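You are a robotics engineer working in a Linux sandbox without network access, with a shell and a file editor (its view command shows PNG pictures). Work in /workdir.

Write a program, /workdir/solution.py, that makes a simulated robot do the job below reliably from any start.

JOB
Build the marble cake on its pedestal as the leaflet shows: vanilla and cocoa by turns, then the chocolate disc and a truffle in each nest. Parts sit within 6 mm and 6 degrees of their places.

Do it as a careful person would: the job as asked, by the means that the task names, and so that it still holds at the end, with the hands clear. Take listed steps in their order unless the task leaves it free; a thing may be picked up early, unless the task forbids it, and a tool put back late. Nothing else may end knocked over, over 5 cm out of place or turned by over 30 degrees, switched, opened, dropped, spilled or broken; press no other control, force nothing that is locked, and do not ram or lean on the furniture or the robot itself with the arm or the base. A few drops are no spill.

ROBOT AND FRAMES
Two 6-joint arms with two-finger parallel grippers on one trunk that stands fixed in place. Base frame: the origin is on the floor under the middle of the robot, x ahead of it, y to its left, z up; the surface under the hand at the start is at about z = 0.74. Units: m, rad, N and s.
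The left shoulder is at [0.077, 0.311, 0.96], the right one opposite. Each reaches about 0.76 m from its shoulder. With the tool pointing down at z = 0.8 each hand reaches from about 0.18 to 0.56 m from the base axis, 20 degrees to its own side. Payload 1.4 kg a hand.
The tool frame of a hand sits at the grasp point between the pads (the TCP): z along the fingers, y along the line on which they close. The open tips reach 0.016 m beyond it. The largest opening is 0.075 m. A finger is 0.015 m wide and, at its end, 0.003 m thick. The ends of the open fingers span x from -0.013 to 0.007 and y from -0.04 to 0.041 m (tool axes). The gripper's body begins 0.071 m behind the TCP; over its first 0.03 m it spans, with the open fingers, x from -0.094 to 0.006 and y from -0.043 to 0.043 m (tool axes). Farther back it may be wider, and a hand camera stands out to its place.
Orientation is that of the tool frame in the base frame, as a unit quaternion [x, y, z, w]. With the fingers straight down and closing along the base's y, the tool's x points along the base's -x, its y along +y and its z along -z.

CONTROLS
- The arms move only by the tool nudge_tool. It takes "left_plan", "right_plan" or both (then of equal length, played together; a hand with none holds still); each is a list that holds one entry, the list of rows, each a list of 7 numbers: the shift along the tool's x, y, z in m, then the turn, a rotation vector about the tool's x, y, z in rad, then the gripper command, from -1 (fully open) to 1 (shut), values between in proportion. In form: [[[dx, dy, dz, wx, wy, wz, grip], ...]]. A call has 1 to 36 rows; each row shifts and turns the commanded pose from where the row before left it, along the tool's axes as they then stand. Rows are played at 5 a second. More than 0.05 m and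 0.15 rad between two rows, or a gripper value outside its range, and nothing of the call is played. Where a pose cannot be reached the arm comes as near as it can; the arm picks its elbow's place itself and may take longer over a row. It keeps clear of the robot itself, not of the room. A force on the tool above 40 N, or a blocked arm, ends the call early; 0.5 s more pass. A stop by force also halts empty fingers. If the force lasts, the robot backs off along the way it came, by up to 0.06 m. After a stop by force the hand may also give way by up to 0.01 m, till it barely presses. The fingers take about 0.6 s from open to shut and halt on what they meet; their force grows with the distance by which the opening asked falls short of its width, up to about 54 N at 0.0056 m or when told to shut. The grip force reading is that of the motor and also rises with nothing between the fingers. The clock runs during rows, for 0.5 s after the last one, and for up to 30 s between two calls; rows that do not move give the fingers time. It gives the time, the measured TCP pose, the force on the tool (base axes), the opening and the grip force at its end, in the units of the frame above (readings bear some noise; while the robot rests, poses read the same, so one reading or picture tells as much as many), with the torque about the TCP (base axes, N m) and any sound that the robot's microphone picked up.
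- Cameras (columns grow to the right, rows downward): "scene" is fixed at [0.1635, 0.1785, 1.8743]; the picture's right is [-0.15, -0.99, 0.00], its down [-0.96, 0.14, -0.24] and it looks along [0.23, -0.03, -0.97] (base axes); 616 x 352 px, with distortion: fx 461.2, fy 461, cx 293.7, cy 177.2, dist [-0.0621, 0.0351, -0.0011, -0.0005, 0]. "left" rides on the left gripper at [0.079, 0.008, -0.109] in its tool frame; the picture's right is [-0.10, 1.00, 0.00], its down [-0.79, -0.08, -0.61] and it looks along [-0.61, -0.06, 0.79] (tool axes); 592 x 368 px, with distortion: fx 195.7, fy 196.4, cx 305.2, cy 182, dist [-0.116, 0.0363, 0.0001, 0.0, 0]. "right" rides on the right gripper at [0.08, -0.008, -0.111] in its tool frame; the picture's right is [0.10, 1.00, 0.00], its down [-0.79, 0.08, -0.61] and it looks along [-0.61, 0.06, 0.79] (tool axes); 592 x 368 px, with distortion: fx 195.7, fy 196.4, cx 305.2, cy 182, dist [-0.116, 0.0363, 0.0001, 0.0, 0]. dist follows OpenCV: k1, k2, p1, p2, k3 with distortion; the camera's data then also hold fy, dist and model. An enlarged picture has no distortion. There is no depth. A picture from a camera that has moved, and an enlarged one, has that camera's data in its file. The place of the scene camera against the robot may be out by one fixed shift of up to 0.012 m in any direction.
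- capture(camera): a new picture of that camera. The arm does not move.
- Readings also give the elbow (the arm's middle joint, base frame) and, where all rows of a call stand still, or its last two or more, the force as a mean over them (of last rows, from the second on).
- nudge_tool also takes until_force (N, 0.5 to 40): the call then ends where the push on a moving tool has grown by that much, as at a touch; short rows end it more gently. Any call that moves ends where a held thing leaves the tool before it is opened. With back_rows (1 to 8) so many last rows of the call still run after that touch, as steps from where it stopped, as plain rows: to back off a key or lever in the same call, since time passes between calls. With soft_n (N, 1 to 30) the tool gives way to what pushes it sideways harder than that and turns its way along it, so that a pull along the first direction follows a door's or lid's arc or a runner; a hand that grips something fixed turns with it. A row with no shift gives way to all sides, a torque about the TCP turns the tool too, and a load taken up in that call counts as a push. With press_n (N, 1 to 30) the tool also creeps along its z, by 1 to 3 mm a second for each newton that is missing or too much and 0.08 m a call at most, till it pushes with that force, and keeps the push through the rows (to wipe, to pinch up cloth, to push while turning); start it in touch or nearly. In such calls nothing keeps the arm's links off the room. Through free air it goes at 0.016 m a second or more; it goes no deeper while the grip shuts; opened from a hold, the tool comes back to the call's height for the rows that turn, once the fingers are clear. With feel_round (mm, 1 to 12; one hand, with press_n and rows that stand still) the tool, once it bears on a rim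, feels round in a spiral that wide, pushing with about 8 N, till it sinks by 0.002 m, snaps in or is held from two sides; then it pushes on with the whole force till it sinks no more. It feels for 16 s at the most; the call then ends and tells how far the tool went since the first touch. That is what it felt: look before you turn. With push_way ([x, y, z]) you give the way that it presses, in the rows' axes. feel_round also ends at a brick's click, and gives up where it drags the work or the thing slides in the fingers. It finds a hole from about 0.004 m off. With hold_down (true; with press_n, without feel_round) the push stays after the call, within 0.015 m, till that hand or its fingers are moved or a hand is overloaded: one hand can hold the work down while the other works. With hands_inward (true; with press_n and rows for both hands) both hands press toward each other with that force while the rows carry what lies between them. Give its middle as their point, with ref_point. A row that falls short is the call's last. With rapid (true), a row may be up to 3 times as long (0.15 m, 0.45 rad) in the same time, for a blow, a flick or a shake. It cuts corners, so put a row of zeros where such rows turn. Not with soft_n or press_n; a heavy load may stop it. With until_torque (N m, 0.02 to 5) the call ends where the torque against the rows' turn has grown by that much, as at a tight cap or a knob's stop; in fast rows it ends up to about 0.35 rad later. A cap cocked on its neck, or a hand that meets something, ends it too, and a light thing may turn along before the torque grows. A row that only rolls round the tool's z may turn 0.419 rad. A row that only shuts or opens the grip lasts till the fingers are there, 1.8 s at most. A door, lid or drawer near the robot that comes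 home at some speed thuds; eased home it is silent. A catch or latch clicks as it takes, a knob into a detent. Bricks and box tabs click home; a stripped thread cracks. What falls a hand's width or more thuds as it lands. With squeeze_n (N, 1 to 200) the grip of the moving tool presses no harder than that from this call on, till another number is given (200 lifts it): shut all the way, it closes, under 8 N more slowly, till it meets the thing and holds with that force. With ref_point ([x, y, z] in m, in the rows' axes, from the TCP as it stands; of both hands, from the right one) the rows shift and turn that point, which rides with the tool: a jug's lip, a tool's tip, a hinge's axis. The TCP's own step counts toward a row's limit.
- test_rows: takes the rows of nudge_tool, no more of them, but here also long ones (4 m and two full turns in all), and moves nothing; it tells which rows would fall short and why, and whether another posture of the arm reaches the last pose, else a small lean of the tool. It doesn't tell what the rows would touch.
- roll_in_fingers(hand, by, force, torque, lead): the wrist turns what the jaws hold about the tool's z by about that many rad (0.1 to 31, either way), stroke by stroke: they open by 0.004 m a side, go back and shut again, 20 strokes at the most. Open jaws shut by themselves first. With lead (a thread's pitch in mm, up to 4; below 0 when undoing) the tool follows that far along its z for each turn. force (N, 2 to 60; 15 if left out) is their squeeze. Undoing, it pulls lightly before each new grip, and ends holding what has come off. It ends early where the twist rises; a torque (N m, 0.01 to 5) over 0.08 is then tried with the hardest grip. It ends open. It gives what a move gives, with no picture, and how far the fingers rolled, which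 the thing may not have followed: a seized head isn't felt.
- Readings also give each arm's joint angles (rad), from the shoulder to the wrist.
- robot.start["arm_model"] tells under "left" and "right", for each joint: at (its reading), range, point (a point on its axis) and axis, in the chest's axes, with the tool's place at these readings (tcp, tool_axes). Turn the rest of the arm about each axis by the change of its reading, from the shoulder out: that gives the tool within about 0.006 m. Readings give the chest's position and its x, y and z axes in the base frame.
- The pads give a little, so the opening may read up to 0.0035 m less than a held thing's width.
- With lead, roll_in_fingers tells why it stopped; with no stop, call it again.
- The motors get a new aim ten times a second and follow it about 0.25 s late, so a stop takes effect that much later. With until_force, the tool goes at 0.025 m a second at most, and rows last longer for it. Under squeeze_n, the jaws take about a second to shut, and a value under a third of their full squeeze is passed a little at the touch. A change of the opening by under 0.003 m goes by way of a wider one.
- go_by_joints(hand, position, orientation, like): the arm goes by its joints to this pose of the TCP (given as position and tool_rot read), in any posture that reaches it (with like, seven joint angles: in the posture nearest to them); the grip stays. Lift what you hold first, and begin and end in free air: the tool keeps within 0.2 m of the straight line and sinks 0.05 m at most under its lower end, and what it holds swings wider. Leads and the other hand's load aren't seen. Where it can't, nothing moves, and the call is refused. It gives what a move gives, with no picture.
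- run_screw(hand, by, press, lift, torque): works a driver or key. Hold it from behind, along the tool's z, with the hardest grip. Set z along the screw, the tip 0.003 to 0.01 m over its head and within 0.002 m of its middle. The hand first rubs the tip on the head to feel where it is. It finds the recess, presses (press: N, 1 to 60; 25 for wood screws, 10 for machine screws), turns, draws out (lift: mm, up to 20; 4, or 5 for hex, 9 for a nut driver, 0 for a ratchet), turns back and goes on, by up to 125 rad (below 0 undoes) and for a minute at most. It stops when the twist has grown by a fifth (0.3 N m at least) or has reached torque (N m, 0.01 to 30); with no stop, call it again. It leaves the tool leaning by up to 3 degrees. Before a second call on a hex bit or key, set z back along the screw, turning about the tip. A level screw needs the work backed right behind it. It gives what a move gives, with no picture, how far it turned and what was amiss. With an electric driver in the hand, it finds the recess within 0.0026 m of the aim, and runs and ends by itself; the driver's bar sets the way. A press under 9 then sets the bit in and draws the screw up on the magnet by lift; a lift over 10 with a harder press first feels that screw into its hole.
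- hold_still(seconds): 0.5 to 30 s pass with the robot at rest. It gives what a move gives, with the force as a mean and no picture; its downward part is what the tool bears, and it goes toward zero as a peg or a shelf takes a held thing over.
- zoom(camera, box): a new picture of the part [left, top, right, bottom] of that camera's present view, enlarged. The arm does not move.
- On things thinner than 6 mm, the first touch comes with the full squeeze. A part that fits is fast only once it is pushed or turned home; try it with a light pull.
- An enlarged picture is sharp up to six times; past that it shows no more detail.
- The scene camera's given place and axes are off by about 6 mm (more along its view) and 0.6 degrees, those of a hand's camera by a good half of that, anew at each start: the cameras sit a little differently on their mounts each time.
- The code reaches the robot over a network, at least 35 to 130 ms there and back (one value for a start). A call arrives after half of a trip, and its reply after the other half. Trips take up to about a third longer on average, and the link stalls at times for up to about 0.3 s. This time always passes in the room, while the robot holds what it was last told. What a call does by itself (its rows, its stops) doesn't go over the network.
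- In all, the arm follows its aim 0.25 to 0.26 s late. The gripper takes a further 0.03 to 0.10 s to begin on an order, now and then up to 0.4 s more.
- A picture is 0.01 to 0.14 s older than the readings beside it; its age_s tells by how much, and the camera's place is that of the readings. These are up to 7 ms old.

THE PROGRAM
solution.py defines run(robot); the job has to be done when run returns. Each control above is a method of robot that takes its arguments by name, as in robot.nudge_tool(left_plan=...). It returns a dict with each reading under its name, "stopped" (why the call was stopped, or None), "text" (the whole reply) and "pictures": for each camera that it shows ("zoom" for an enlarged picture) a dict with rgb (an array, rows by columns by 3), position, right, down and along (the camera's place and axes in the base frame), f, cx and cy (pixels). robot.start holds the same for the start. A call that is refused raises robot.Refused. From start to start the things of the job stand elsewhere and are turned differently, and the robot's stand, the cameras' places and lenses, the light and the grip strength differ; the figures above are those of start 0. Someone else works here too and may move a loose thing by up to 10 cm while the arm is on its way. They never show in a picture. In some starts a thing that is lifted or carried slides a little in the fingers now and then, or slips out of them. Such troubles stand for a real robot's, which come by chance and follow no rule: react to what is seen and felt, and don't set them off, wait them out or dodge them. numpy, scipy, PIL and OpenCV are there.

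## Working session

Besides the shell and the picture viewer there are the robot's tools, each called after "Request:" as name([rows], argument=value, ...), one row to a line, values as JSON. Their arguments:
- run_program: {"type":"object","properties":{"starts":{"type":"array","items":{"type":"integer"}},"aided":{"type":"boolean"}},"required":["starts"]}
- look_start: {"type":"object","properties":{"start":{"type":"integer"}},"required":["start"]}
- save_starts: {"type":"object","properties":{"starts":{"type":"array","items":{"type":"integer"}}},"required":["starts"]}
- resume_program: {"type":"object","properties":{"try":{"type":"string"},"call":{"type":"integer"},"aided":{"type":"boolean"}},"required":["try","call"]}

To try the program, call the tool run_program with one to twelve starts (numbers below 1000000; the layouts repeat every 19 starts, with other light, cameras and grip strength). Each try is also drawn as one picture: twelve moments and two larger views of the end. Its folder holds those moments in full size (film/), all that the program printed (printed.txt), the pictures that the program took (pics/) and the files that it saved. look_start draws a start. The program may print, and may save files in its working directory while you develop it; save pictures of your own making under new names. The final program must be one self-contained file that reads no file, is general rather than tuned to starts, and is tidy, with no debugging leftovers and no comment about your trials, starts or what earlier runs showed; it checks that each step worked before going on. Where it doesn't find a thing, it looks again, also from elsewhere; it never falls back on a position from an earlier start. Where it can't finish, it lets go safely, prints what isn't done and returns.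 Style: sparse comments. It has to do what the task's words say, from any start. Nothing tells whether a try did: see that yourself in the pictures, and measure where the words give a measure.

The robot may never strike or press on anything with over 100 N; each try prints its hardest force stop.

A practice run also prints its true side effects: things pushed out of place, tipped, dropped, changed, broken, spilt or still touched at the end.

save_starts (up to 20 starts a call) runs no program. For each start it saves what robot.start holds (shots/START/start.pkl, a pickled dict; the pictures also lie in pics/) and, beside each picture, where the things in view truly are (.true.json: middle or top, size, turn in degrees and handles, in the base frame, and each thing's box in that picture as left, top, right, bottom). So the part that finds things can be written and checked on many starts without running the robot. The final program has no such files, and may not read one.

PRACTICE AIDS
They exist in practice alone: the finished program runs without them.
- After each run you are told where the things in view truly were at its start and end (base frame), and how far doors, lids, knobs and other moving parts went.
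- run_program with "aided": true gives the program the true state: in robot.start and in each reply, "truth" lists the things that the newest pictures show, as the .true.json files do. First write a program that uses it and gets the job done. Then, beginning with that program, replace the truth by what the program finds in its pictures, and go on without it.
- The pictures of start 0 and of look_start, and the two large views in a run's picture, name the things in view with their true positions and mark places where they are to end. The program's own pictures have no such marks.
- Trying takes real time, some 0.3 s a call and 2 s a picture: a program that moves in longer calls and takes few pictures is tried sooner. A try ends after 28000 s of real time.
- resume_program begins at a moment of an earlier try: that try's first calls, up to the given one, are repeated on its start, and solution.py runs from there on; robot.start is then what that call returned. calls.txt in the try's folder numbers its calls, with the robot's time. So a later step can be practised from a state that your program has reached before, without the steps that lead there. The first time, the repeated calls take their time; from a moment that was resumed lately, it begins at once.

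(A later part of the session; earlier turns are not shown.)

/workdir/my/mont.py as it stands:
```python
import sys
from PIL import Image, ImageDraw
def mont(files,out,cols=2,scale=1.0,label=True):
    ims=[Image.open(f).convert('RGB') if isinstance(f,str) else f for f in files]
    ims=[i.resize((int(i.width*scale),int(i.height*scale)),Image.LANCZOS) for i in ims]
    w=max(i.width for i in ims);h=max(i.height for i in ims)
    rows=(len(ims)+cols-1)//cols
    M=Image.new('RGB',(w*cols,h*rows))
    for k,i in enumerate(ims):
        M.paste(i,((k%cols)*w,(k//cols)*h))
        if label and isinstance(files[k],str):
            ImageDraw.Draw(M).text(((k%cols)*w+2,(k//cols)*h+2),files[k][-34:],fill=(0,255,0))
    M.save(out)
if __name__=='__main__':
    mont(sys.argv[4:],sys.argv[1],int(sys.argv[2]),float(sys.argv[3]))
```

View /workdir/my/a.png

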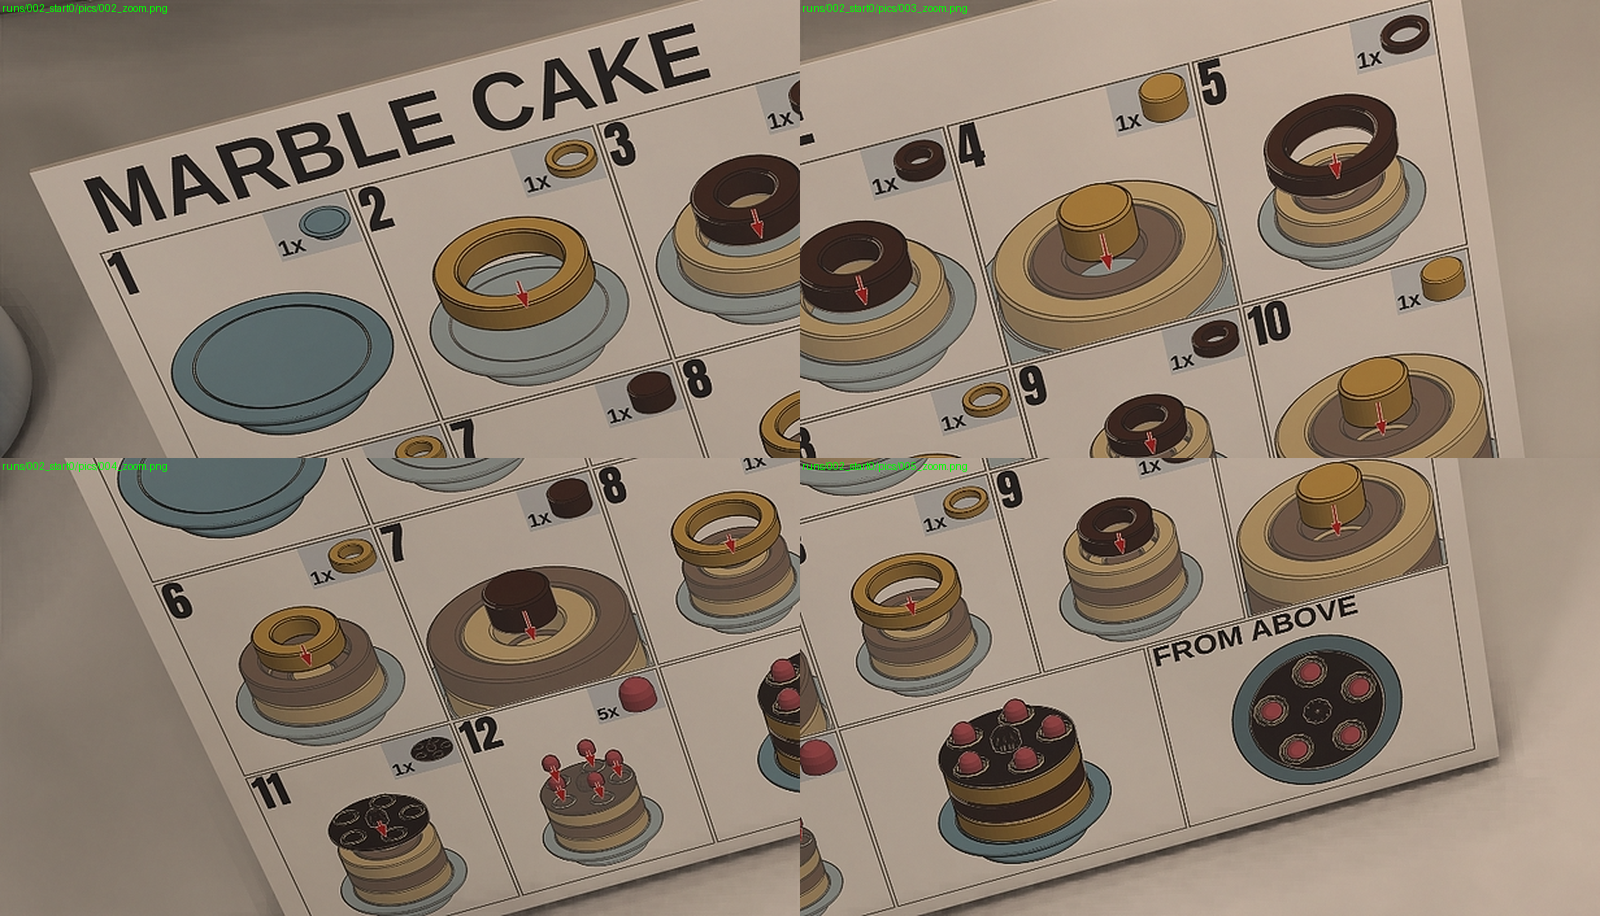

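View /workdir/my/b.png

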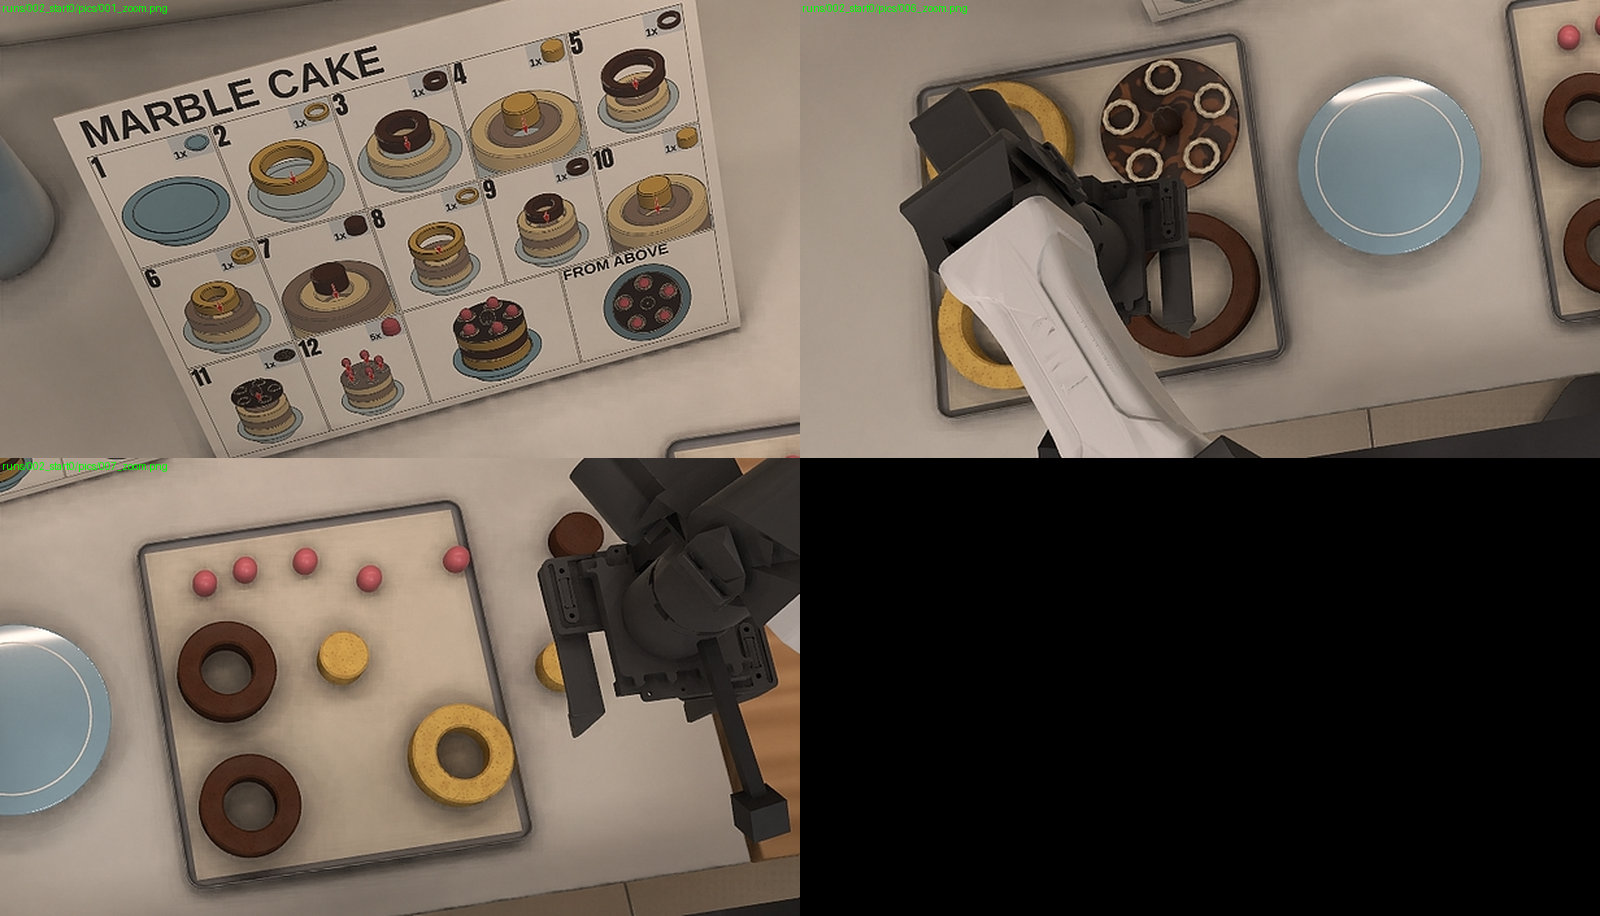

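```bash
cd /workdir; python my/mont.py my/a.png 3 1 $(for i in 1 2 3 4 5 6 7 8 9; do echo shots/$i/pics/000_scene.png; done); python my/mont.py my/b.png 3 1 $(for i in 10 11 12 13 14 15 16 17 18; do echo shots/$i/pics/000_scene.png; done)
cat > my/lay.py <<'E'
import json,pickle,numpy as np
ab={'cake pedestal':'P','large vanilla ring':'LV','large cocoa ring':'LC','small cocoa ring':'sc','small vanilla ring':'sv','vanilla core':'cv','cocoa core':'cc','marbled chocolate disc':'D','pink truffle':'t'}
def things(s):
    out=[]
    for c in('scene','left','right'):
        for t in json.load(open(f'shots/{s}/pics/000_{c}.true.json'))['things']:
            if not any(o['name']==t['name'] and o['centre']==t['centre'] for o in out): out.append(t)
    return out
if __name__=='__main__':
  for s in range(19):
    T=things(s)
    st=pickle.load(open(f'shots/{s}/start.pkl','rb'))
    print(s,len(T),'cam',st['pictures']['scene']['position'],'f',st['pictures']['scene']['f'],'L',st['left_position'],'R',st['right_position'],st['chest position'])
    print('   ',' '.join(f"{ab.get(t['name'],t['name'])}({t['centre'][0]:.2f},{t['centre'][1]:.2f})" for t in sorted(T,key=lambda t:t['name'])))
    print('   ',{ab.get(t['name'],t['name']):(t['size'][0],t['size'][2]) for t in T}, sorted({t['foot_top_z'][0] for t in T}),{t['tilt'] for t in T})
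E
python my/lay.py
```

```text
0 16 cam [0.1635 0.1785 1.8743] f 461.2 L [0.2677, 0.4584, 0.9694] R [0.2925, -0.1596, 1.0208] [-0.0001, 0.0001, 0.9601]
    P(0.41,0.26) cc(0.51,-0.26) LC(0.33,0.46) LV(0.33,0.62) LV(0.48,0.62) D(0.49,0.47) t(0.52,0.08) t(0.52,0.04) t(0.52,-0.01) t(0.50,-0.07) t(0.50,-0.15) sc(0.31,0.07) sc(0.43,0.07) sv(0.33,-0.11) cv(0.43,-0.03) cv(0.39,-0.22)
    {'P': (0.168, 0.04), 'LV': (0.13, 0.028), 'sc': (0.086, 0.028), 'cv': (0.043, 0.028), 'LC': (0.13, 0.028), 'sv': (0.086, 0.028), 'cc': (0.043, 0.028), 'D': (0.132, 0.035), 't': (0.022, 0.022)} [0.74, 0.744] {0}
1 16 cam [0.1126 1.2451 1.5904] f 461.2 L [0.3061, 0.1362, 0.974] R [0.3069, -0.1306, 0.9729] [0.0, 0.0, 0.96]
    P(0.48,0.20) cc(0.42,-0.09) LC(0.36,0.42) LV(0.36,0.57) LV(0.52,0.57) D(0.51,0.41) t(0.55,0.04) t(0.57,-0.01) t(0.57,-0.06) t(0.57,-0.12) t(0.57,-0.17) sc(0.36,0.03) sc(0.48,0.03) sv(0.35,-0.29) cv(0.34,0.18) cv(0.52,-0.25)
    {'P': (0.168, 0.04), 'LV': (0.13, 0.028), 'sc': (0.086, 0.028), 'cv': (0.043, 0.028), 'LC': (0.13, 0.028), 'sv': (0.086, 0.028), 'cc': (0.043, 0.028), 'D': (0.132, 0.035), 't': (0.022, 0.022)} [0.74, 0.744] {0}
2 16 cam [0.2479 1.0387 1.2227] f 393.9 L [0.2571, 0.0874, 1.0169] R [0.328, -0.2191, 0.9736] [0.0001, -0.0, 0.9601]
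    P(0.43,0.17) cc(0.49,-0.34) LC(0.31,0.36) LV(0.31,0.52) LV(0.46,0.52) D(0.46,0.36) t(0.52,-0.00) t(0.52,-0.06) t(0.52,-0.11) t(0.52,-0.17) t(0.53,-0.21) sc(0.31,-0.03) sc(0.43,-0.10) sv(0.31,-0.14) cv(0.27,0.16) cv(0.29,-0.30)
    {'P': (0.168, 0.04), 'LV': (0.13, 0.028), 'sc': (0.086, 0.028), 'cv': (0.043, 0.028), 'LC': (0.13, 0.028), 'sv': (0.086, 0.028), 'cc': (0.043, 0.028), 'D': (0.132, 0.035), 't': (0.022, 0.022)} [0.74, 0.744] {0}
3 16 cam [ 0.026  -0.6826  1.2542] f 451.5 L [0.2803, 0.4363, 0.9958] R [0.3339, -0.2144, 0.9724] [0.0001, 0.0001, 0.9601]
    P(0.36,0.20) cc(0.41,-0.11) LC(0.26,0.43) LV(0.27,0.59) LV(0.43,0.57) D(0.41,0.42) t(0.47,0.05) t(0.47,-0.01) t(0.47,-0.06) t(0.47,-0.12) t(0.47,-0.17) sc(0.26,0.03) sc(0.38,0.03) sv(0.26,-0.10) cv(0.29,-0.26) cv(0.30,-0.18)
    {'P': (0.168, 0.04), 'LV': (0.13, 0.028), 'sc': (0.086, 0.028), 'cv': (0.043, 0.028), 'LC': (0.13, 0.028), 'sv': (0.086, 0.028), 'cc': (0.043, 0.028), 'D': (0.132, 0.035), 't': (0.022, 0.022)} [0.74, 0.744] {0}
4 16 cam [ 0.3859 -0.7528  1.4424] f 354.0 L [0.2961, 0.4041, 0.97] R [0.2787, -0.1823, 1.0057] [-0.0002, -0.0, 0.96]
    P(0.44,0.17) cc(0.55,-0.36) LC(0.39,0.37) LV(0.39,0.52) LV(0.54,0.52) D(0.54,0.37) t(0.57,-0.00) t(0.57,-0.06) t(0.57,-0.11) t(0.57,-0.17) t(0.58,-0.28) sc(0.36,-0.03) sc(0.48,-0.03) sv(0.36,-0.14) cv(0.40,-0.33) cv(0.38,-0.24)
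    {'P': (0.168, 0.04), 'LV': (0.13, 0.028), 'sc': (0.086, 0.028), 'cv': (0.043, 0.028), 'LC': (0.13, 0.028), 'sv': (0.086, 0.028), 'cc': (0.043, 0.028), 'D': (0.132, 0.035), 't': (0.022, 0.022)} [0.74, 0.744] {0}
5 16 cam [-0.0148  0.8855  1.403 ] f 365.0 L [0.2681, 0.0561, 0.9761] R [0.3076, -0.2473, 0.9743] [-0.0, 0.0001, 0.96]
    P(0.31,0.15) cc(0.42,-0.33) LC(0.27,0.36) LV(0.26,0.52) LV(0.42,0.52) D(0.43,0.37) t(0.47,-0.00) t(0.49,-0.05) t(0.47,-0.11) t(0.47,-0.17) t(0.45,-0.23) sc(0.26,-0.03) sc(0.38,-0.03) sv(0.26,-0.14) cv(0.41,-0.12) cv(0.34,-0.34)
    {'P': (0.168, 0.04), 'LV': (0.13, 0.028), 'sc': (0.086, 0.028), 'cv': (0.043, 0.028), 'LC': (0.13, 0.028), 'sv': (0.086, 0.028), 'cc': (0.043, 0.028), 'D': (0.132, 0.035), 't': (0.022, 0.022)} [0.74, 0.744] {0}
6 16 cam [0.0065 0.316  1.8378] f 420.5 L [0.2924, 0.4098, 0.9707] R [0.282, -0.1792, 1.0032] [-0.0, 0.0, 0.9602]
    P(0.38,0.16) cc(0.27,-0.30) LC(0.26,0.37) LV(0.26,0.53) LV(0.41,0.53) D(0.42,0.38) t(0.46,-0.02) t(0.47,-0.06) t(0.47,-0.11) t(0.48,-0.16) t(0.47,-0.22) sc(0.26,-0.03) sc(0.38,-0.03) sv(0.43,-0.33) cv(0.31,-0.16) cv(0.38,-0.21)
    {'P': (0.168, 0.04), 'LV': (0.13, 0.028), 'sc': (0.086, 0.028), 'cv': (0.043, 0.028), 'LC': (0.13, 0.028), 'sv': (0.086, 0.028), 'cc': (0.043, 0.028), 'D': (0.132, 0.035), 't': (0.022, 0.022)} [0.74, 0.744] {0}
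7 16 cam [0.1108 0.219  1.8385] f 416.5 L [0.2933, 0.4103, 0.9707] R [0.3249, -0.2249, 0.9725] [-0.0, -0.0001, 0.9598]
    P(0.43,0.15) cc(0.34,-0.35) LC(0.34,0.36) LV(0.33,0.51) LV(0.48,0.52) D(0.49,0.36) t(0.52,-0.00) t(0.54,-0.07) t(0.52,-0.11) t(0.52,-0.17) t(0.51,-0.24) sc(0.31,-0.03) sc(0.43,-0.03) sv(0.31,-0.16) cv(0.41,-0.12) cv(0.52,-0.31)
    {'P': (0.168, 0.04), 'LV': (0.13, 0.028), 'sc': (0.086, 0.028), 'cv': (0.043, 0.028), 'LC': (0.13, 0.028), 'sv': (0.086, 0.028), 'cc': (0.043, 0.028), 'D': (0.132, 0.035), 't': (0.022, 0.022)} [0.74, 0.744] {0}
8 16 cam [0.0714 1.0274 1.0911] f 410.7 L [0.2654, 0.071, 0.9743] R [0.3173, -0.2347, 0.9728] [0.0001, -0.0001, 0.9601]
    P(0.36,0.17) cc(0.26,-0.23) LC(0.27,0.38) LV(0.28,0.54) LV(0.44,0.53) D(0.43,0.37) t(0.45,-0.01) t(0.47,-0.06) t(0.47,-0.11) t(0.47,-0.17) t(0.47,-0.22) sc(0.26,-0.03) sc(0.38,-0.03) sv(0.26,-0.14) cv(0.41,-0.14) cv(0.44,-0.31)
    {'P': (0.168, 0.04), 'LV': (0.13, 0.028), 'sc': (0.086, 0.028), 'cv': (0.043, 0.028), 'LC': (0.13, 0.028), 'sv': (0.086, 0.028), 'cc': (0.043, 0.028), 'D': (0.132, 0.035), 't': (0.022, 0.022)} [0.74, 0.744] {0}
9 16 cam [ 0.084  -0.0071  1.8333] f 399.4 L [0.32, 0.0964, 0.9753] R [0.3312, -0.2172, 0.9729] [-0.0001, 0.0, 0.96]
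    P(0.38,0.22) cc(0.39,-0.16) LC(0.27,0.42) LV(0.26,0.58) LV(0.41,0.59) D(0.42,0.43) t(0.47,0.05) t(0.47,-0.01) t(0.47,-0.06) t(0.47,-0.12) t(0.47,-0.17) sc(0.26,0.03) sc(0.38,0.03) sv(0.27,-0.13) cv(0.38,-0.08) cv(0.45,-0.25)
    {'P': (0.168, 0.04), 'LV': (0.13, 0.028), 'sc': (0.086, 0.028), 'cv': (0.043, 0.028), 'LC': (0.13, 0.028), 'sv': (0.086, 0.028), 'cc': (0.043, 0.028), 'D': (0.132, 0.035), 't': (0.022, 0.022)} [0.74, 0.744] {0}
10 16 cam [ 0.1508 -0.4833  1.5351] f 396.4 L [0.2767, 0.441, 0.9709] R [0.3035, -0.1342, 0.9734] [0.0, 0.0002, 0.9601]
    P(0.47,0.22) cc(0.47,-0.25) LC(0.39,0.41) LV(0.39,0.56) LV(0.54,0.56) D(0.54,0.41) t(0.57,0.05) t(0.57,-0.02) t(0.57,-0.06) t(0.57,-0.12) t(0.57,-0.20) sc(0.36,0.03) sc(0.46,0.04) sv(0.36,-0.10) cv(0.35,-0.18) cv(0.47,-0.15)
    {'P': (0.168, 0.04), 'LV': (0.13, 0.028), 'sc': (0.086, 0.028), 'cv': (0.043, 0.028), 'LC': (0.13, 0.028), 'sv': (0.086, 0.028), 'cc': (0.043, 0.028), 'D': (0.132, 0.035), 't': (0.022, 0.022)} [0.74, 0.744] {0}
11 16 cam [0.051  0.374  1.8333] f 461.2 L [0.2552, 0.4705, 0.9715] R [0.2615, -0.0734, 0.9729] [0.0002, 0.0001, 0.96]
    P(0.42,0.26) cc(0.49,-0.20) LC(0.32,0.47) LV(0.31,0.62) LV(0.47,0.63) D(0.48,0.48) t(0.52,0.10) t(0.52,0.04) t(0.52,-0.01) t(0.52,-0.07) t(0.52,-0.12) sc(0.31,0.07) sc(0.43,0.07) sv(0.35,-0.25) cv(0.46,-0.08) cv(0.34,-0.03)
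    {'P': (0.168, 0.04), 'LV': (0.13, 0.028), 'sc': (0.086, 0.028), 'cv': (0.043, 0.028), 'LC': (0.13, 0.028), 'sv': (0.086, 0.028), 'cc': (0.043, 0.028), 'D': (0.132, 0.035), 't': (0.022, 0.022)} [0.74, 0.744] {0}
12 16 cam [-0.0775  1.225   1.5982] f 461.2 L [0.2973, 0.1517, 0.9728] R [0.345, -0.1966, 0.973] [-0.0001, -0.0001, 0.9602]
    P(0.43,0.26) cc(0.42,-0.07) LC(0.33,0.45) LV(0.33,0.61) LV(0.48,0.61) D(0.48,0.45) t(0.52,0.10) t(0.52,0.04) t(0.52,-0.01) t(0.52,-0.07) t(0.53,-0.14) sc(0.31,0.07) sc(0.42,0.05) sv(0.31,-0.04) cv(0.50,-0.20) cv(0.40,-0.20)
    {'P': (0.168, 0.04), 'LV': (0.13, 0.028), 'sc': (0.086, 0.028), 'cv': (0.043, 0.028), 'LC': (0.13, 0.028), 'sv': (0.086, 0.028), 'cc': (0.043, 0.028), 'D': (0.132, 0.035), 't': (0.022, 0.022)} [0.74, 0.744] {0}
13 16 cam [ 0.0734 -0.7564  1.8144] f 461.2 L [0.3111, 0.1167, 0.9744] R [0.3064, -0.1276, 0.9733] [-0.0001, -0.0, 0.96]
    P(0.42,0.27) cc(0.40,-0.12) LC(0.31,0.47) LV(0.33,0.63) LV(0.48,0.62) D(0.47,0.46) t(0.51,0.08) t(0.51,0.03) t(0.53,-0.02) t(0.51,-0.07) t(0.52,-0.14) sc(0.31,0.07) sc(0.43,0.07) sv(0.31,-0.04) cv(0.45,-0.04) cv(0.46,-0.27)
    {'P': (0.168, 0.04), 'LV': (0.13, 0.028), 'sc': (0.086, 0.028), 'cv': (0.043, 0.028), 'LC': (0.13, 0.028), 'sv': (0.086, 0.028), 'cc': (0.043, 0.028), 'D': (0.132, 0.035), 't': (0.022, 0.022)} [0.74, 0.744] {0}
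14 16 cam [0.1289 0.1901 1.8616] f 315.9 L [0.2862, 0.4229, 0.9714] R [0.2838, -0.1753, 1.0018] [-0.0001, -0.0001, 0.96]
    P(0.38,0.20) cc(0.36,-0.13) LC(0.27,0.41) LV(0.27,0.57) LV(0.42,0.57) D(0.42,0.42) t(0.47,0.05) t(0.49,0.00) t(0.47,-0.06) t(0.48,-0.16) t(0.46,-0.24) sc(0.26,0.03) sc(0.38,0.03) sv(0.26,-0.10) cv(0.24,-0.25) cv(0.33,-0.25)
    {'P': (0.168, 0.04), 'LV': (0.13, 0.028), 'sc': (0.086, 0.028), 'cv': (0.043, 0.028), 'LC': (0.13, 0.028), 'sv': (0.086, 0.028), 'cc': (0.043, 0.028), 'D': (0.132, 0.035), 't': (0.022, 0.022)} [0.74, 0.744] {0}
15 16 cam [0.0394 0.9968 1.8777] f 461.2 L [0.3006, 0.1462, 0.9732] R [0.313, -0.1138, 0.9733] [-0.0, 0.0002, 0.96]
    P(0.48,0.20) cc(0.51,-0.08) LC(0.38,0.41) LV(0.39,0.57) LV(0.54,0.56) D(0.54,0.41) t(0.57,0.05) t(0.57,-0.01) t(0.58,-0.05) t(0.58,-0.13) t(0.57,-0.17) sc(0.36,0.03) sc(0.48,0.03) sv(0.45,-0.28) cv(0.31,0.18) cv(0.37,-0.18)
    {'P': (0.168, 0.04), 'LV': (0.13, 0.028), 'sc': (0.086, 0.028), 'cv': (0.043, 0.028), 'LC': (0.13, 0.028), 'sv': (0.086, 0.028), 'cc': (0.043, 0.028), 'D': (0.132, 0.035), 't': (0.022, 0.022)} [0.74, 0.744] {0}
16 16 cam [0.0316 0.1782 1.8331] f 461.2 L [0.2871, 0.4257, 0.9693] R [0.3346, -0.2147, 0.9731] [0.0001, 0.0001, 0.9599]
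    P(0.43,0.20) cc(0.46,-0.19) LC(0.33,0.40) LV(0.33,0.56) LV(0.48,0.56) D(0.48,0.40) t(0.52,0.04) t(0.52,-0.01) t(0.52,-0.06) t(0.52,-0.12) t(0.52,-0.17) sc(0.31,0.03) sc(0.43,0.03) sv(0.31,-0.10) cv(0.46,-0.29) cv(0.37,-0.32)
    {'P': (0.168, 0.04), 'LV': (0.13, 0.028), 'sc': (0.086, 0.028), 'cv': (0.043, 0.028), 'LC': (0.13, 0.028), 'sv': (0.086, 0.028), 'cc': (0.043, 0.028), 'D': (0.132, 0.035), 't': (0.022, 0.022)} [0.74, 0.744] {0}
17 16 cam [-0.2179 -0.2949  1.5822] f 461.2 L [0.2985, 0.4056, 0.9733] R [0.31, -0.2453, 0.973] [0.0001, 0.0, 0.96]
    P(0.37,0.16) cc(0.28,-0.31) LC(0.28,0.35) LV(0.28,0.51) LV(0.44,0.51) D(0.44,0.36) t(0.47,-0.00) t(0.49,-0.07) t(0.47,-0.11) t(0.47,-0.17) t(0.47,-0.22) sc(0.26,-0.03) sc(0.38,-0.03) sv(0.26,-0.14) cv(0.35,-0.35) cv(0.41,-0.12)
    {'P': (0.168, 0.04), 'LV': (0.13, 0.028), 'sc': (0.086, 0.028), 'cv': (0.043, 0.028), 'LC': (0.13, 0.028), 'sv': (0.086, 0.028), 'cc': (0.043, 0.028), 'D': (0.132, 0.035), 't': (0.022, 0.022)} [0.74, 0.744] {0}
18 16 cam [0.0362 0.0713 1.8236] f 461.2 L [0.269, 0.4595, 0.9703] R [0.2945, -0.1562, 0.9992] [0.0, 0.0002, 0.9601]
    P(0.43,0.26) cc(0.52,-0.20) LC(0.31,0.48) LV(0.33,0.64) LV(0.48,0.62) D(0.47,0.47) t(0.52,0.10) t(0.52,0.04) t(0.52,-0.01) t(0.52,-0.07) t(0.52,-0.12) sc(0.31,0.07) sc(0.43,0.07) sv(0.31,-0.04) cv(0.42,-0.05) cv(0.40,-0.24)
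    {'P': (0.168, 0.04), 'LV': (0.13, 0.028), 'sc': (0.086, 0.028), 'cv': (0.043, 0.028), 'LC': (0.13, 0.028), 'sv': (0.086, 0.028), 'cc': (0.043, 0.028), 'D': (0.132, 0.035), 't': (0.022, 0.022)} [0.74, 0.744] {0}
```

View /workdir/my/a.png

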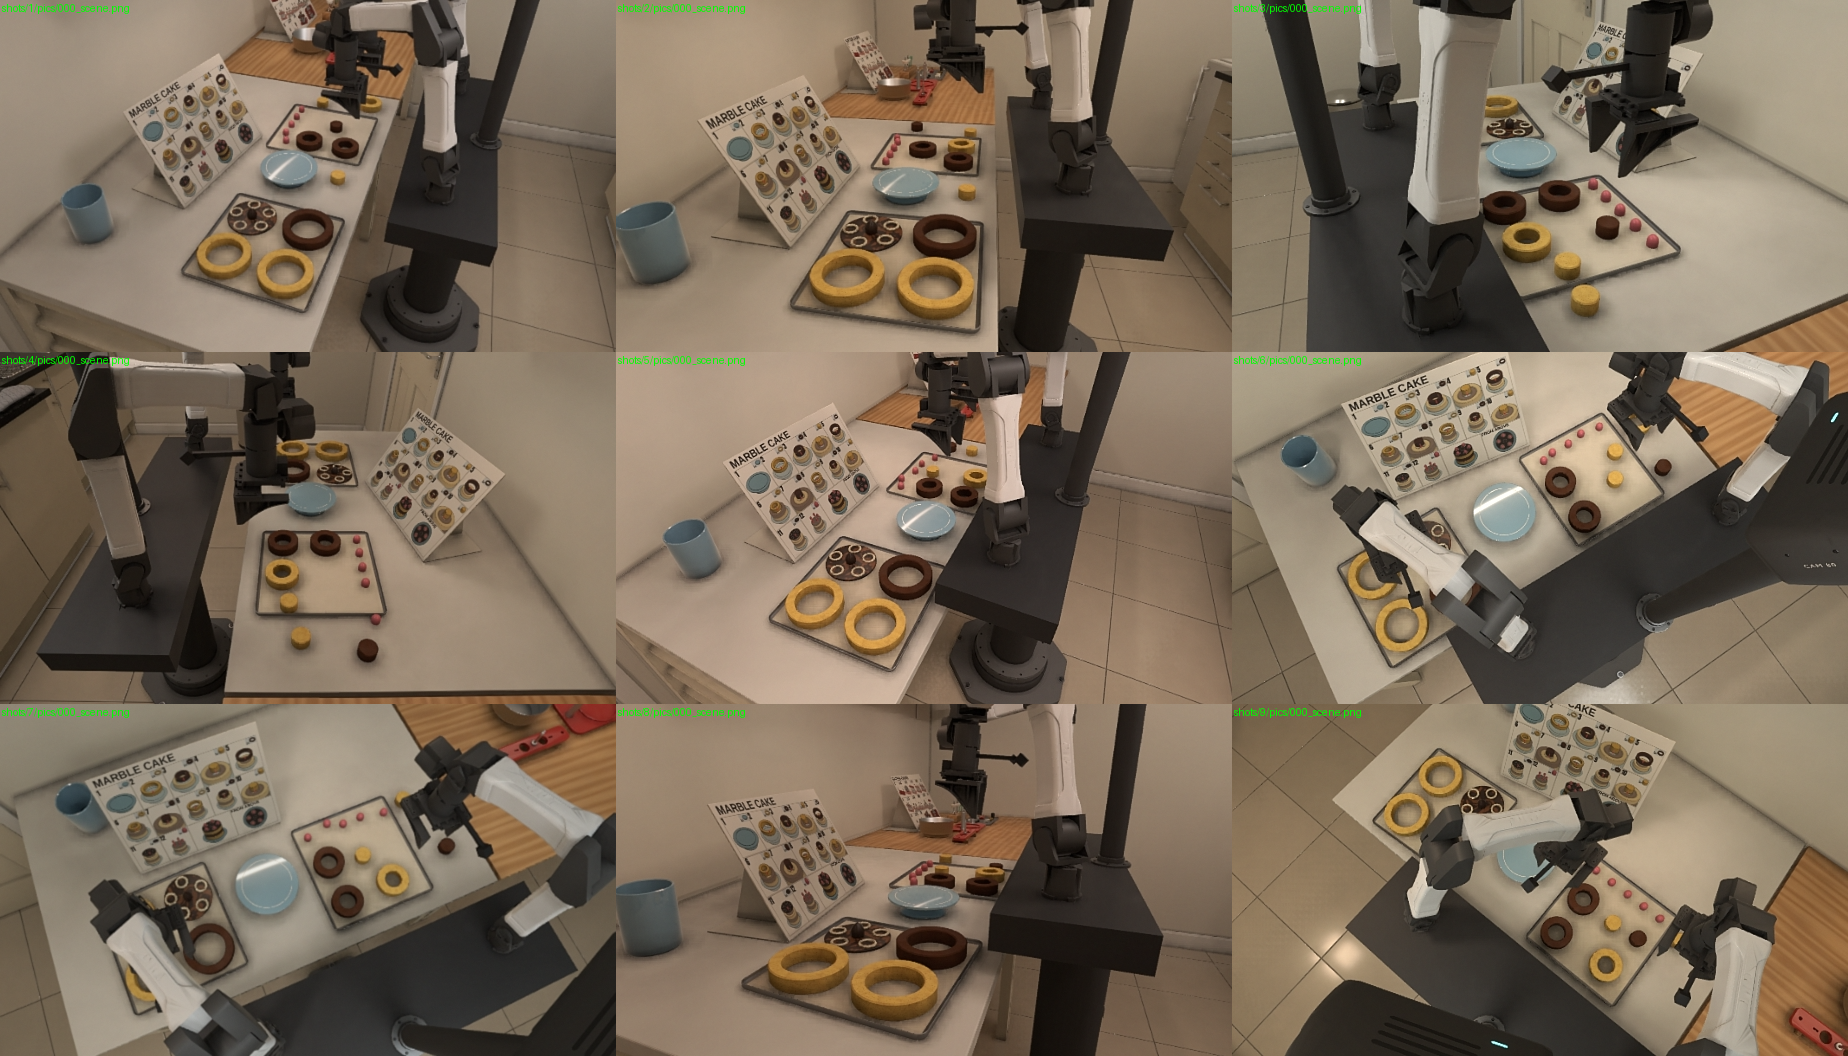

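View /workdir/my/b.png

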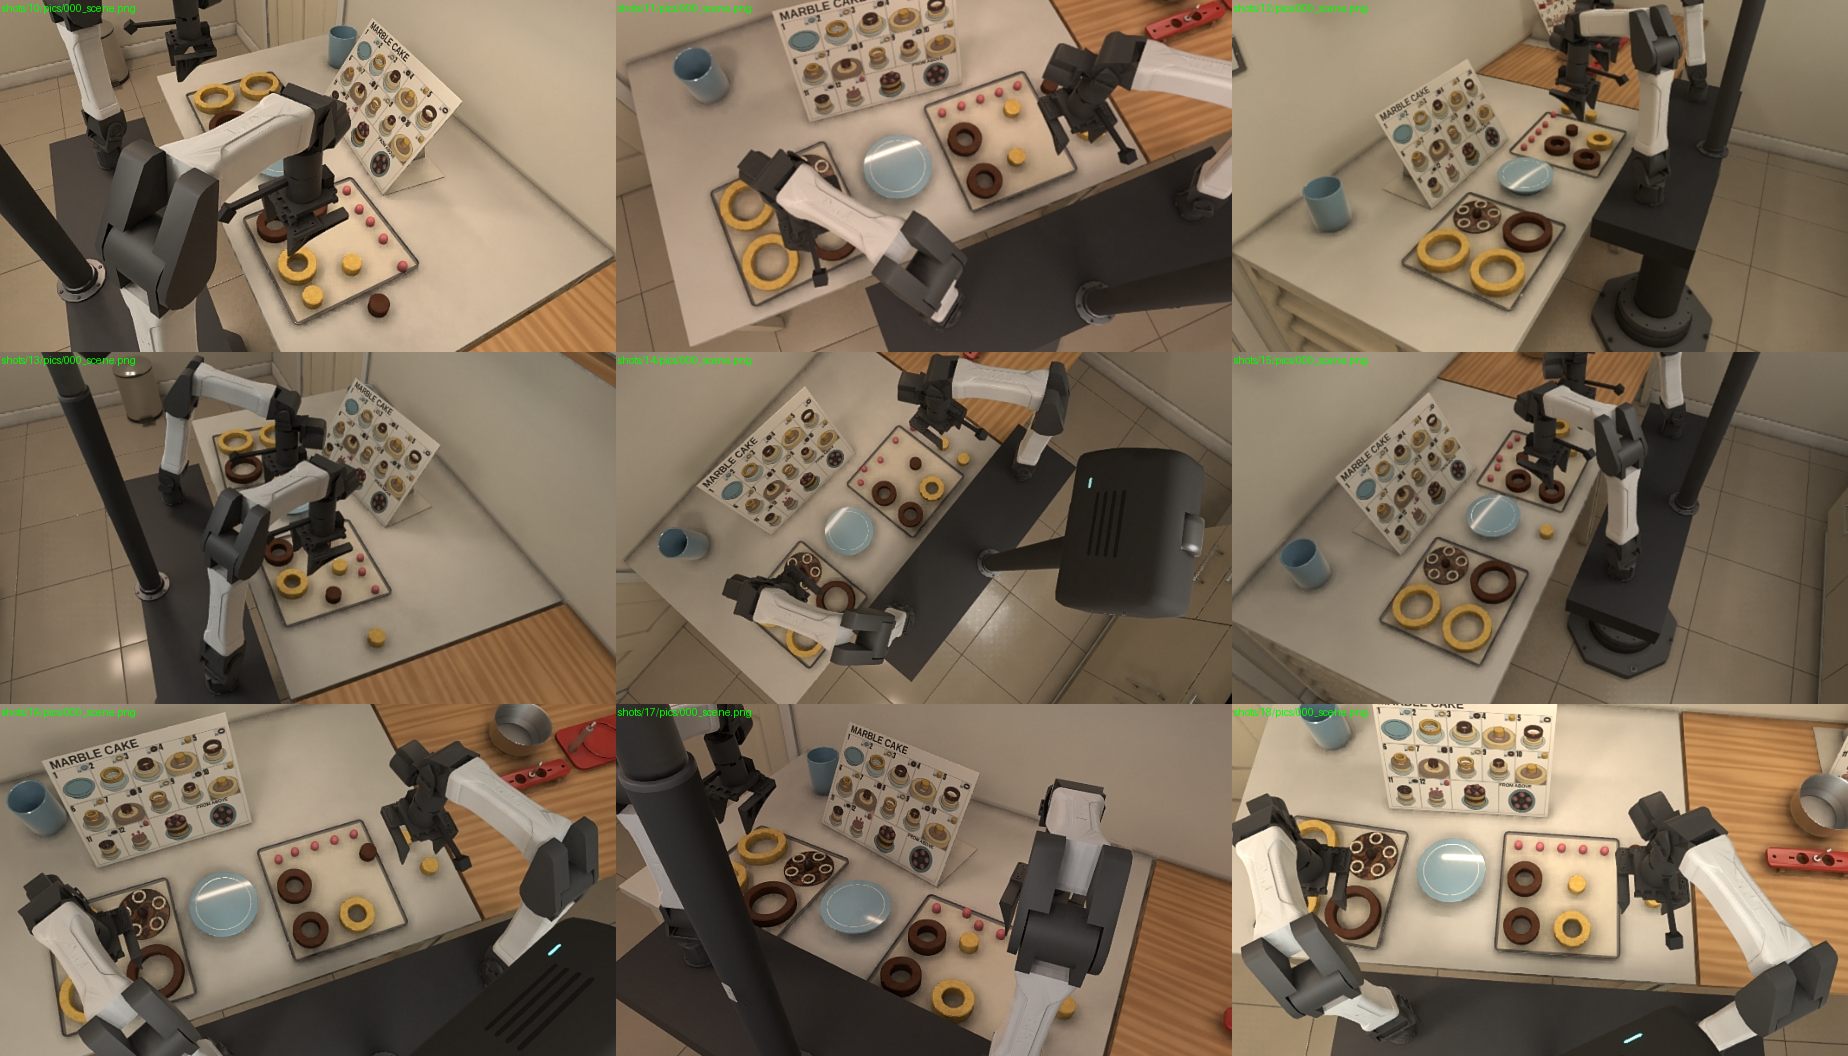

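```bash
cd /workdir; python - <<'E'
import sys; sys.path.insert(0,'my')
from lay import *
for s in range(19):
    T=things(s); print(s,[(ab[t['name']],t['yaw']) for t in T if ab[t['name']] in('P','D')],end='; ')
import cv2,scipy; print(cv2.__version__,scipy.__version__,np.__version__,sys.version)
E
cat > solution.py <<'E'
import numpy as np, time, os, sys
from scipy.spatial.transform import Rotation as Rot
def proj(p,X):
    d=np.array(X)-p['position']; z=d@p['along']; x=d@p['right']/z; y=d@p['down']/z
    k=p.get('dist',[0]*5); r2=x*x+y*y; s=1+k[0]*r2+k[1]*r2*r2
    return np.array([p['cx']+p['f']*x*s,p['cy']+p.get('fy',p['f'])*y*s])
def run(robot):
    print(os.getcwd(),os.listdir('.'))
    sc=robot.start['pictures']['scene']
    def show(tag,r):
        print(tag,r['time'],r['left_position'],r['left_tool_rot'],r['left_force'],r['left_opening'],r['left_grip_force'],r['left_joint angles'],r['stopped'],list(r['pictures']))
    def nud(rows,**k):
        t=time.time(); r=robot.nudge_tool(left_plan=[rows],**k); show('%.2f'%(time.time()-t),r); return r
    def zs(X,w=52):
        u,v=proj(sc,X); t=time.time()
        robot.zoom(camera='scene',box=[int(u-w),max(0,int(v-w*.57)),int(u+w),int(v+w*.57)]); print('zoom',time.time()-t)
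    show('start',robot.start)
    for t in robot.start['truth']:
        if t['name'] in('cake pedestal','marbled chocolate disc','large cocoa ring','large vanilla ring'): zs(t['centre'])
    zs([0.46,-0.03,0.755])
    r=nud([[0,0,0,0,0,0,-1]]); print(r['text'])
    nud([[0,0,0,0,0,0,-1]])
    nud([[-0.01,0.04,0.005,0,0,0,-1]]*10)
    nud([[0,0,0,0,0,0,-1]])
    r=nud([[0,0,0,0,0,0,-1]]*3)
    zs(np.array(r['left_position'])+[0.02,0,0.04],110)
    zs(np.array(r['left_position']),52)
    robot.capture(camera='left')
    r=robot.zoom(camera='left',box=[205,110,405,234]); p=r['pictures']['zoom']; print({k:(v if k!='rgb' else v.shape) for k,v in p.items()})
    for i in range(8): nud([[0,0.001,0,0,0,0,-1]])
    for i in range(10): nud([[0,-0.001,0,0,0,0,-1]])
    for i in range(8): nud([[0.001,0,0,0,0,0,-1]])
    for i in range(10): nud([[-0.001,0,0,0,0,0,-1]])
    for i in range(8): nud([[0,0,0.002,0,0,0,-1]])
    for i in range(10): nud([[0,0,-0.002,0,0,0,-1]])
    r=nud([[0,0,0,0,0,0.14,-1]]*9)
    for g in(-1,-0.15,0.45,1):
        r=nud([[0,0,0,0,0,0,g]]*2)
        zs(np.array(r['left_position'])+[0.0,0,0.02],70)
        robot.zoom(camera='left',box=[205,110,405,234])
    r=nud([[0,0,0,0,0,-0.14,1]]*9)
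    zs(np.array(r['left_position'])+[0.02,0,0.04],110)
E
```

```text
0 [('P', -86.0), ('D', -88.0)]; 1 [('P', -90.0), ('D', -91.0)]; 2 [('P', -93.0), ('D', -90.0)]; 3 [('P', -90.0), ('D', -95.0)]; 4 [('P', -87.0), ('D', -90.0)]; 5 [('P', 168.0), ('D', -88.0)]; 6 [('P', -92.0), ('D', -88.0)]; 7 [('P', -90.0), ('D', -88.0)]; 8 [('P', -89.0), ('D', -93.0)]; 9 [('P', -93.0), ('D', -87.0)]; 10 [('P', -95.0), ('D', -90.0)]; 11 [('P', -96.0), ('D', -85.0)]; 12 [('P', -90.0), ('D', -90.0)]; 13 [('P', -92.0), ('D', -94.0)]; 14 [('P', -90.0), ('D', -89.0)]; 15 [('P', -90.0), ('D', -90.0)]; 16 [('P', -90.0), ('D', -90.0)]; 17 [('P', -92.0), ('D', -90.0)]; 18 [('P', -90.0), ('D', -95.0)]; 4.12.0 1.16.1 2.3.5 3.13.15 (main, Aug  5 2026, 12:25:43) [GCC 15.3.0]
```

Request:
run_program(starts=[8], aided=true)

```text
start 8: the program ran to its end; ended at 62 s after 84 calls; force stops 0; side effects: none; picture: runs/003_start8/film.png
truly, at the start (base frame, m): cake pedestal middle [0.361, 0.169, 0.76], turned -89.0 degrees; large vanilla ring middle [0.281, 0.536, 0.758], turned -93.0 degrees; small cocoa ring middle [0.259, -0.025, 0.758], turned -90.0 degrees; vanilla core middle [0.405, -0.135, 0.758], turned -86.0 degrees; large cocoa ring middle [0.273, 0.38, 0.758], turned -93.0 degrees; small vanilla ring middle [0.259, -0.145, 0.758], turned -90.0 degrees; cocoa core middle [0.255, -0.231, 0.758], turned -88.0 degrees; large vanilla ring middle [0.437, 0.528, 0.758], turned -93.0 degrees; small cocoa ring middle [0.379, -0.025, 0.758], turned -90.0 degrees; vanilla core middle [0.441, -0.307, 0.754], turned -39.0 degrees; marbled chocolate disc middle [0.429, 0.372, 0.761], turned -93.0 degrees; pink truffle middle [0.45, -0.009, 0.755], turned 17.0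 degrees; pink truffle middle [0.472, -0.058, 0.755], turned -90.0 degrees; pink truffle middle [0.472, -0.113, 0.755], turned -90.0 degrees; pink truffle middle [0.472, -0.168, 0.755], turned -90.0 degrees; pink truffle middle [0.472, -0.223, 0.755], turned -90.0 degrees
truly, at the end (base frame, m): cake pedestal middle [0.361, 0.169, 0.76], turned -89.0 degrees; large vanilla ring middle [0.281, 0.536, 0.758], turned -93.0 degrees; small cocoa ring middle [0.259, -0.025, 0.758], turned -90.0 degrees; vanilla core middle [0.405, -0.135, 0.758], turned -86.0 degrees; large cocoa ring middle [0.273, 0.38, 0.758], turned -93.0 degrees; small vanilla ring middle [0.259, -0.145, 0.758], turned -90.0 degrees; cocoa core middle [0.255, -0.231, 0.758], turned -88.0 degrees; large vanilla ring middle [0.437, 0.528, 0.758], turned -93.0 degrees; small cocoa ring middle [0.379, -0.025, 0.758], turned -90.0 degrees; vanilla core middle [0.441, -0.307, 0.754], turned -39.0 degrees; marbled chocolate disc middle [0.429, 0.372, 0.761], turned -93.0 degrees; pink truffle middle [0.45, -0.009, 0.755], turned 17.0 degrees; pink truffle middle [0.472, -0.058, 0.755], turned -90.0 degrees; pink truffle middle [0.472, -0.113, 0.755], turned -90.0 degrees; pink truffle middle [0.472, -0.168, 0.755], turned -90.0 degrees; pink truffle middle [0.472, -0.223, 0.755], turned -90.0 degrees
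3.7 [0.3733, 0.4728, 0.9212] [0.008, 1.0, 0.011, 0.014] [-0.2, -0.2, 0.6] 0.0752 0.0 [-0.447, 0.463, 0.0, 1.482, 1.161, 1.578, -0.461] None []
0.61 44.5 [0.3732, 0.4727, 0.9212] [0.008, 1.0, 0.011, 0.014] [-0.4, 0.2, -0.1] 0.0752 0.0 [-0.447, 0.463, 0.0, 1.482, 1.162, 1.578, -0.461] None []
0.94 45.3 [0.3731, 0.4726, 0.9213] [0.008, 1.0, 0.01, 0.014] [-1.1, 0.9, 0.4] 0.0752 0.1 [-0.445, 0.463, 0.0, 1.482, 1.162, 1.578, -0.461] None []
1.29 46.1 [0.3716, 0.472, 0.9216] [0.008, 1.0, 0.01, 0.011] [-2.2, -0.8, 0.3] 0.0752 0.2 [-0.445, 0.463, 0.0, 1.48, 1.169, 1.578, -0.461] None []
0.76 46.9 [0.3707, 0.4713, 0.9217] [0.008, 1.0, 0.008, 0.009] [-2.4, -0.9, -0.4] 0.0752 0.2 [-0.445, 0.464, 0.0, 1.48, 1.175, 1.578, -0.461] None []
0.79 47.7 [0.3694, 0.4707, 0.9225] [0.008, 1.0, 0.007, 0.006] [-2.7, -1.2, -0.6] 0.0752 0.0 [-0.445, 0.464, 0.0, 1.478, 1.183, 1.578, -0.461] None []
0.81 48.5 [0.3701, 0.4709, 0.925] [0.008, 1.0, 0.007, 0.007] [-2.2, -0.8, -0.7] 0.0752 0.1 [-0.445, 0.464, 0.0, 1.468, 1.192, 1.578, -0.461] None []
0.92 49.3 [0.3708, 0.4712, 0.9274] [0.008, 1.0, 0.008, 0.007] [-2.6, -0.4, -0.7] 0.0752 0.0 [-0.445, 0.464, 0.0, 1.457, 1.201, 1.578, -0.461] None []
0.92 50.1 [0.3705, 0.4708, 0.9282] [0.008, 1.0, 0.007, 0.006] [-1.4, -1.2, -1.4] 0.0752 0.0 [-0.445, 0.464, 0.0, 1.454, 1.206, 1.578, -0.461] None []
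0.79 50.9 [0.37, 0.4707, 0.9297] [0.008, 1.0, 0.006, 0.005] [-1.9, -2.0, -0.9] 0.0752 0.0 [-0.445, 0.464, 0.0, 1.449, 1.213, 1.578, -0.461] None []
2.71 53.4 [0.3686, 0.4711, 0.926] [0.571, 0.821, -0.005, -0.007] [2.0, 0.6, 0.4] 0.0752 0.1 [-0.379, 0.325, 0.0, 1.662, 1.171, 1.578, -1.593] None []
0.80 54.4 [0.3706, 0.4717, 0.9257] [0.586, 0.81, -0.003, -0.005] [2.0, 2.0, 0.4] 0.0752 0.0 [-0.377, 0.323, 0.0, 1.667, 1.164, 1.576, -1.628] None []
zoom 0.9064342975616455
1.12 55.9 [0.3708, 0.4716, 0.9262] [0.586, 0.81, -0.002, -0.005] [2.4, 1.0, 0.0] 0.0429 0.1 [-0.377, 0.321, 0.0, 1.669, 1.161, 1.576, -1.628] None []
zoom 0.8089706897735596
1.25 57.3 [0.3708, 0.4715, 0.9261] [0.586, 0.81, -0.002, -0.005] [1.1, 0.5, 0.1] 0.0211 0.1 [-0.377, 0.321, 0.0, 1.669, 1.162, 1.576, -1.628] None []
zoom 0.8333430290222168
0.85 58.7 [0.3708, 0.4713, 0.9262] [0.586, 0.81, -0.002, -0.005] [1.1, 1.4, -0.1] 0.0001 45.9 [-0.377, 0.319, 0.0, 1.669, 1.162, 1.576, -1.628] None []
zoom 0.808708667755127
2.50 61.5 [0.372, 0.4666, 0.9332] [0.022, 1.0, 0.008, 0.012] [-1.8, -1.0, -1.5] 0.0001 46.3 [-0.431, 0.449, 0.0, 1.456, 1.21, 1.576, -0.475] None []
zoom 1.202894687652588
```

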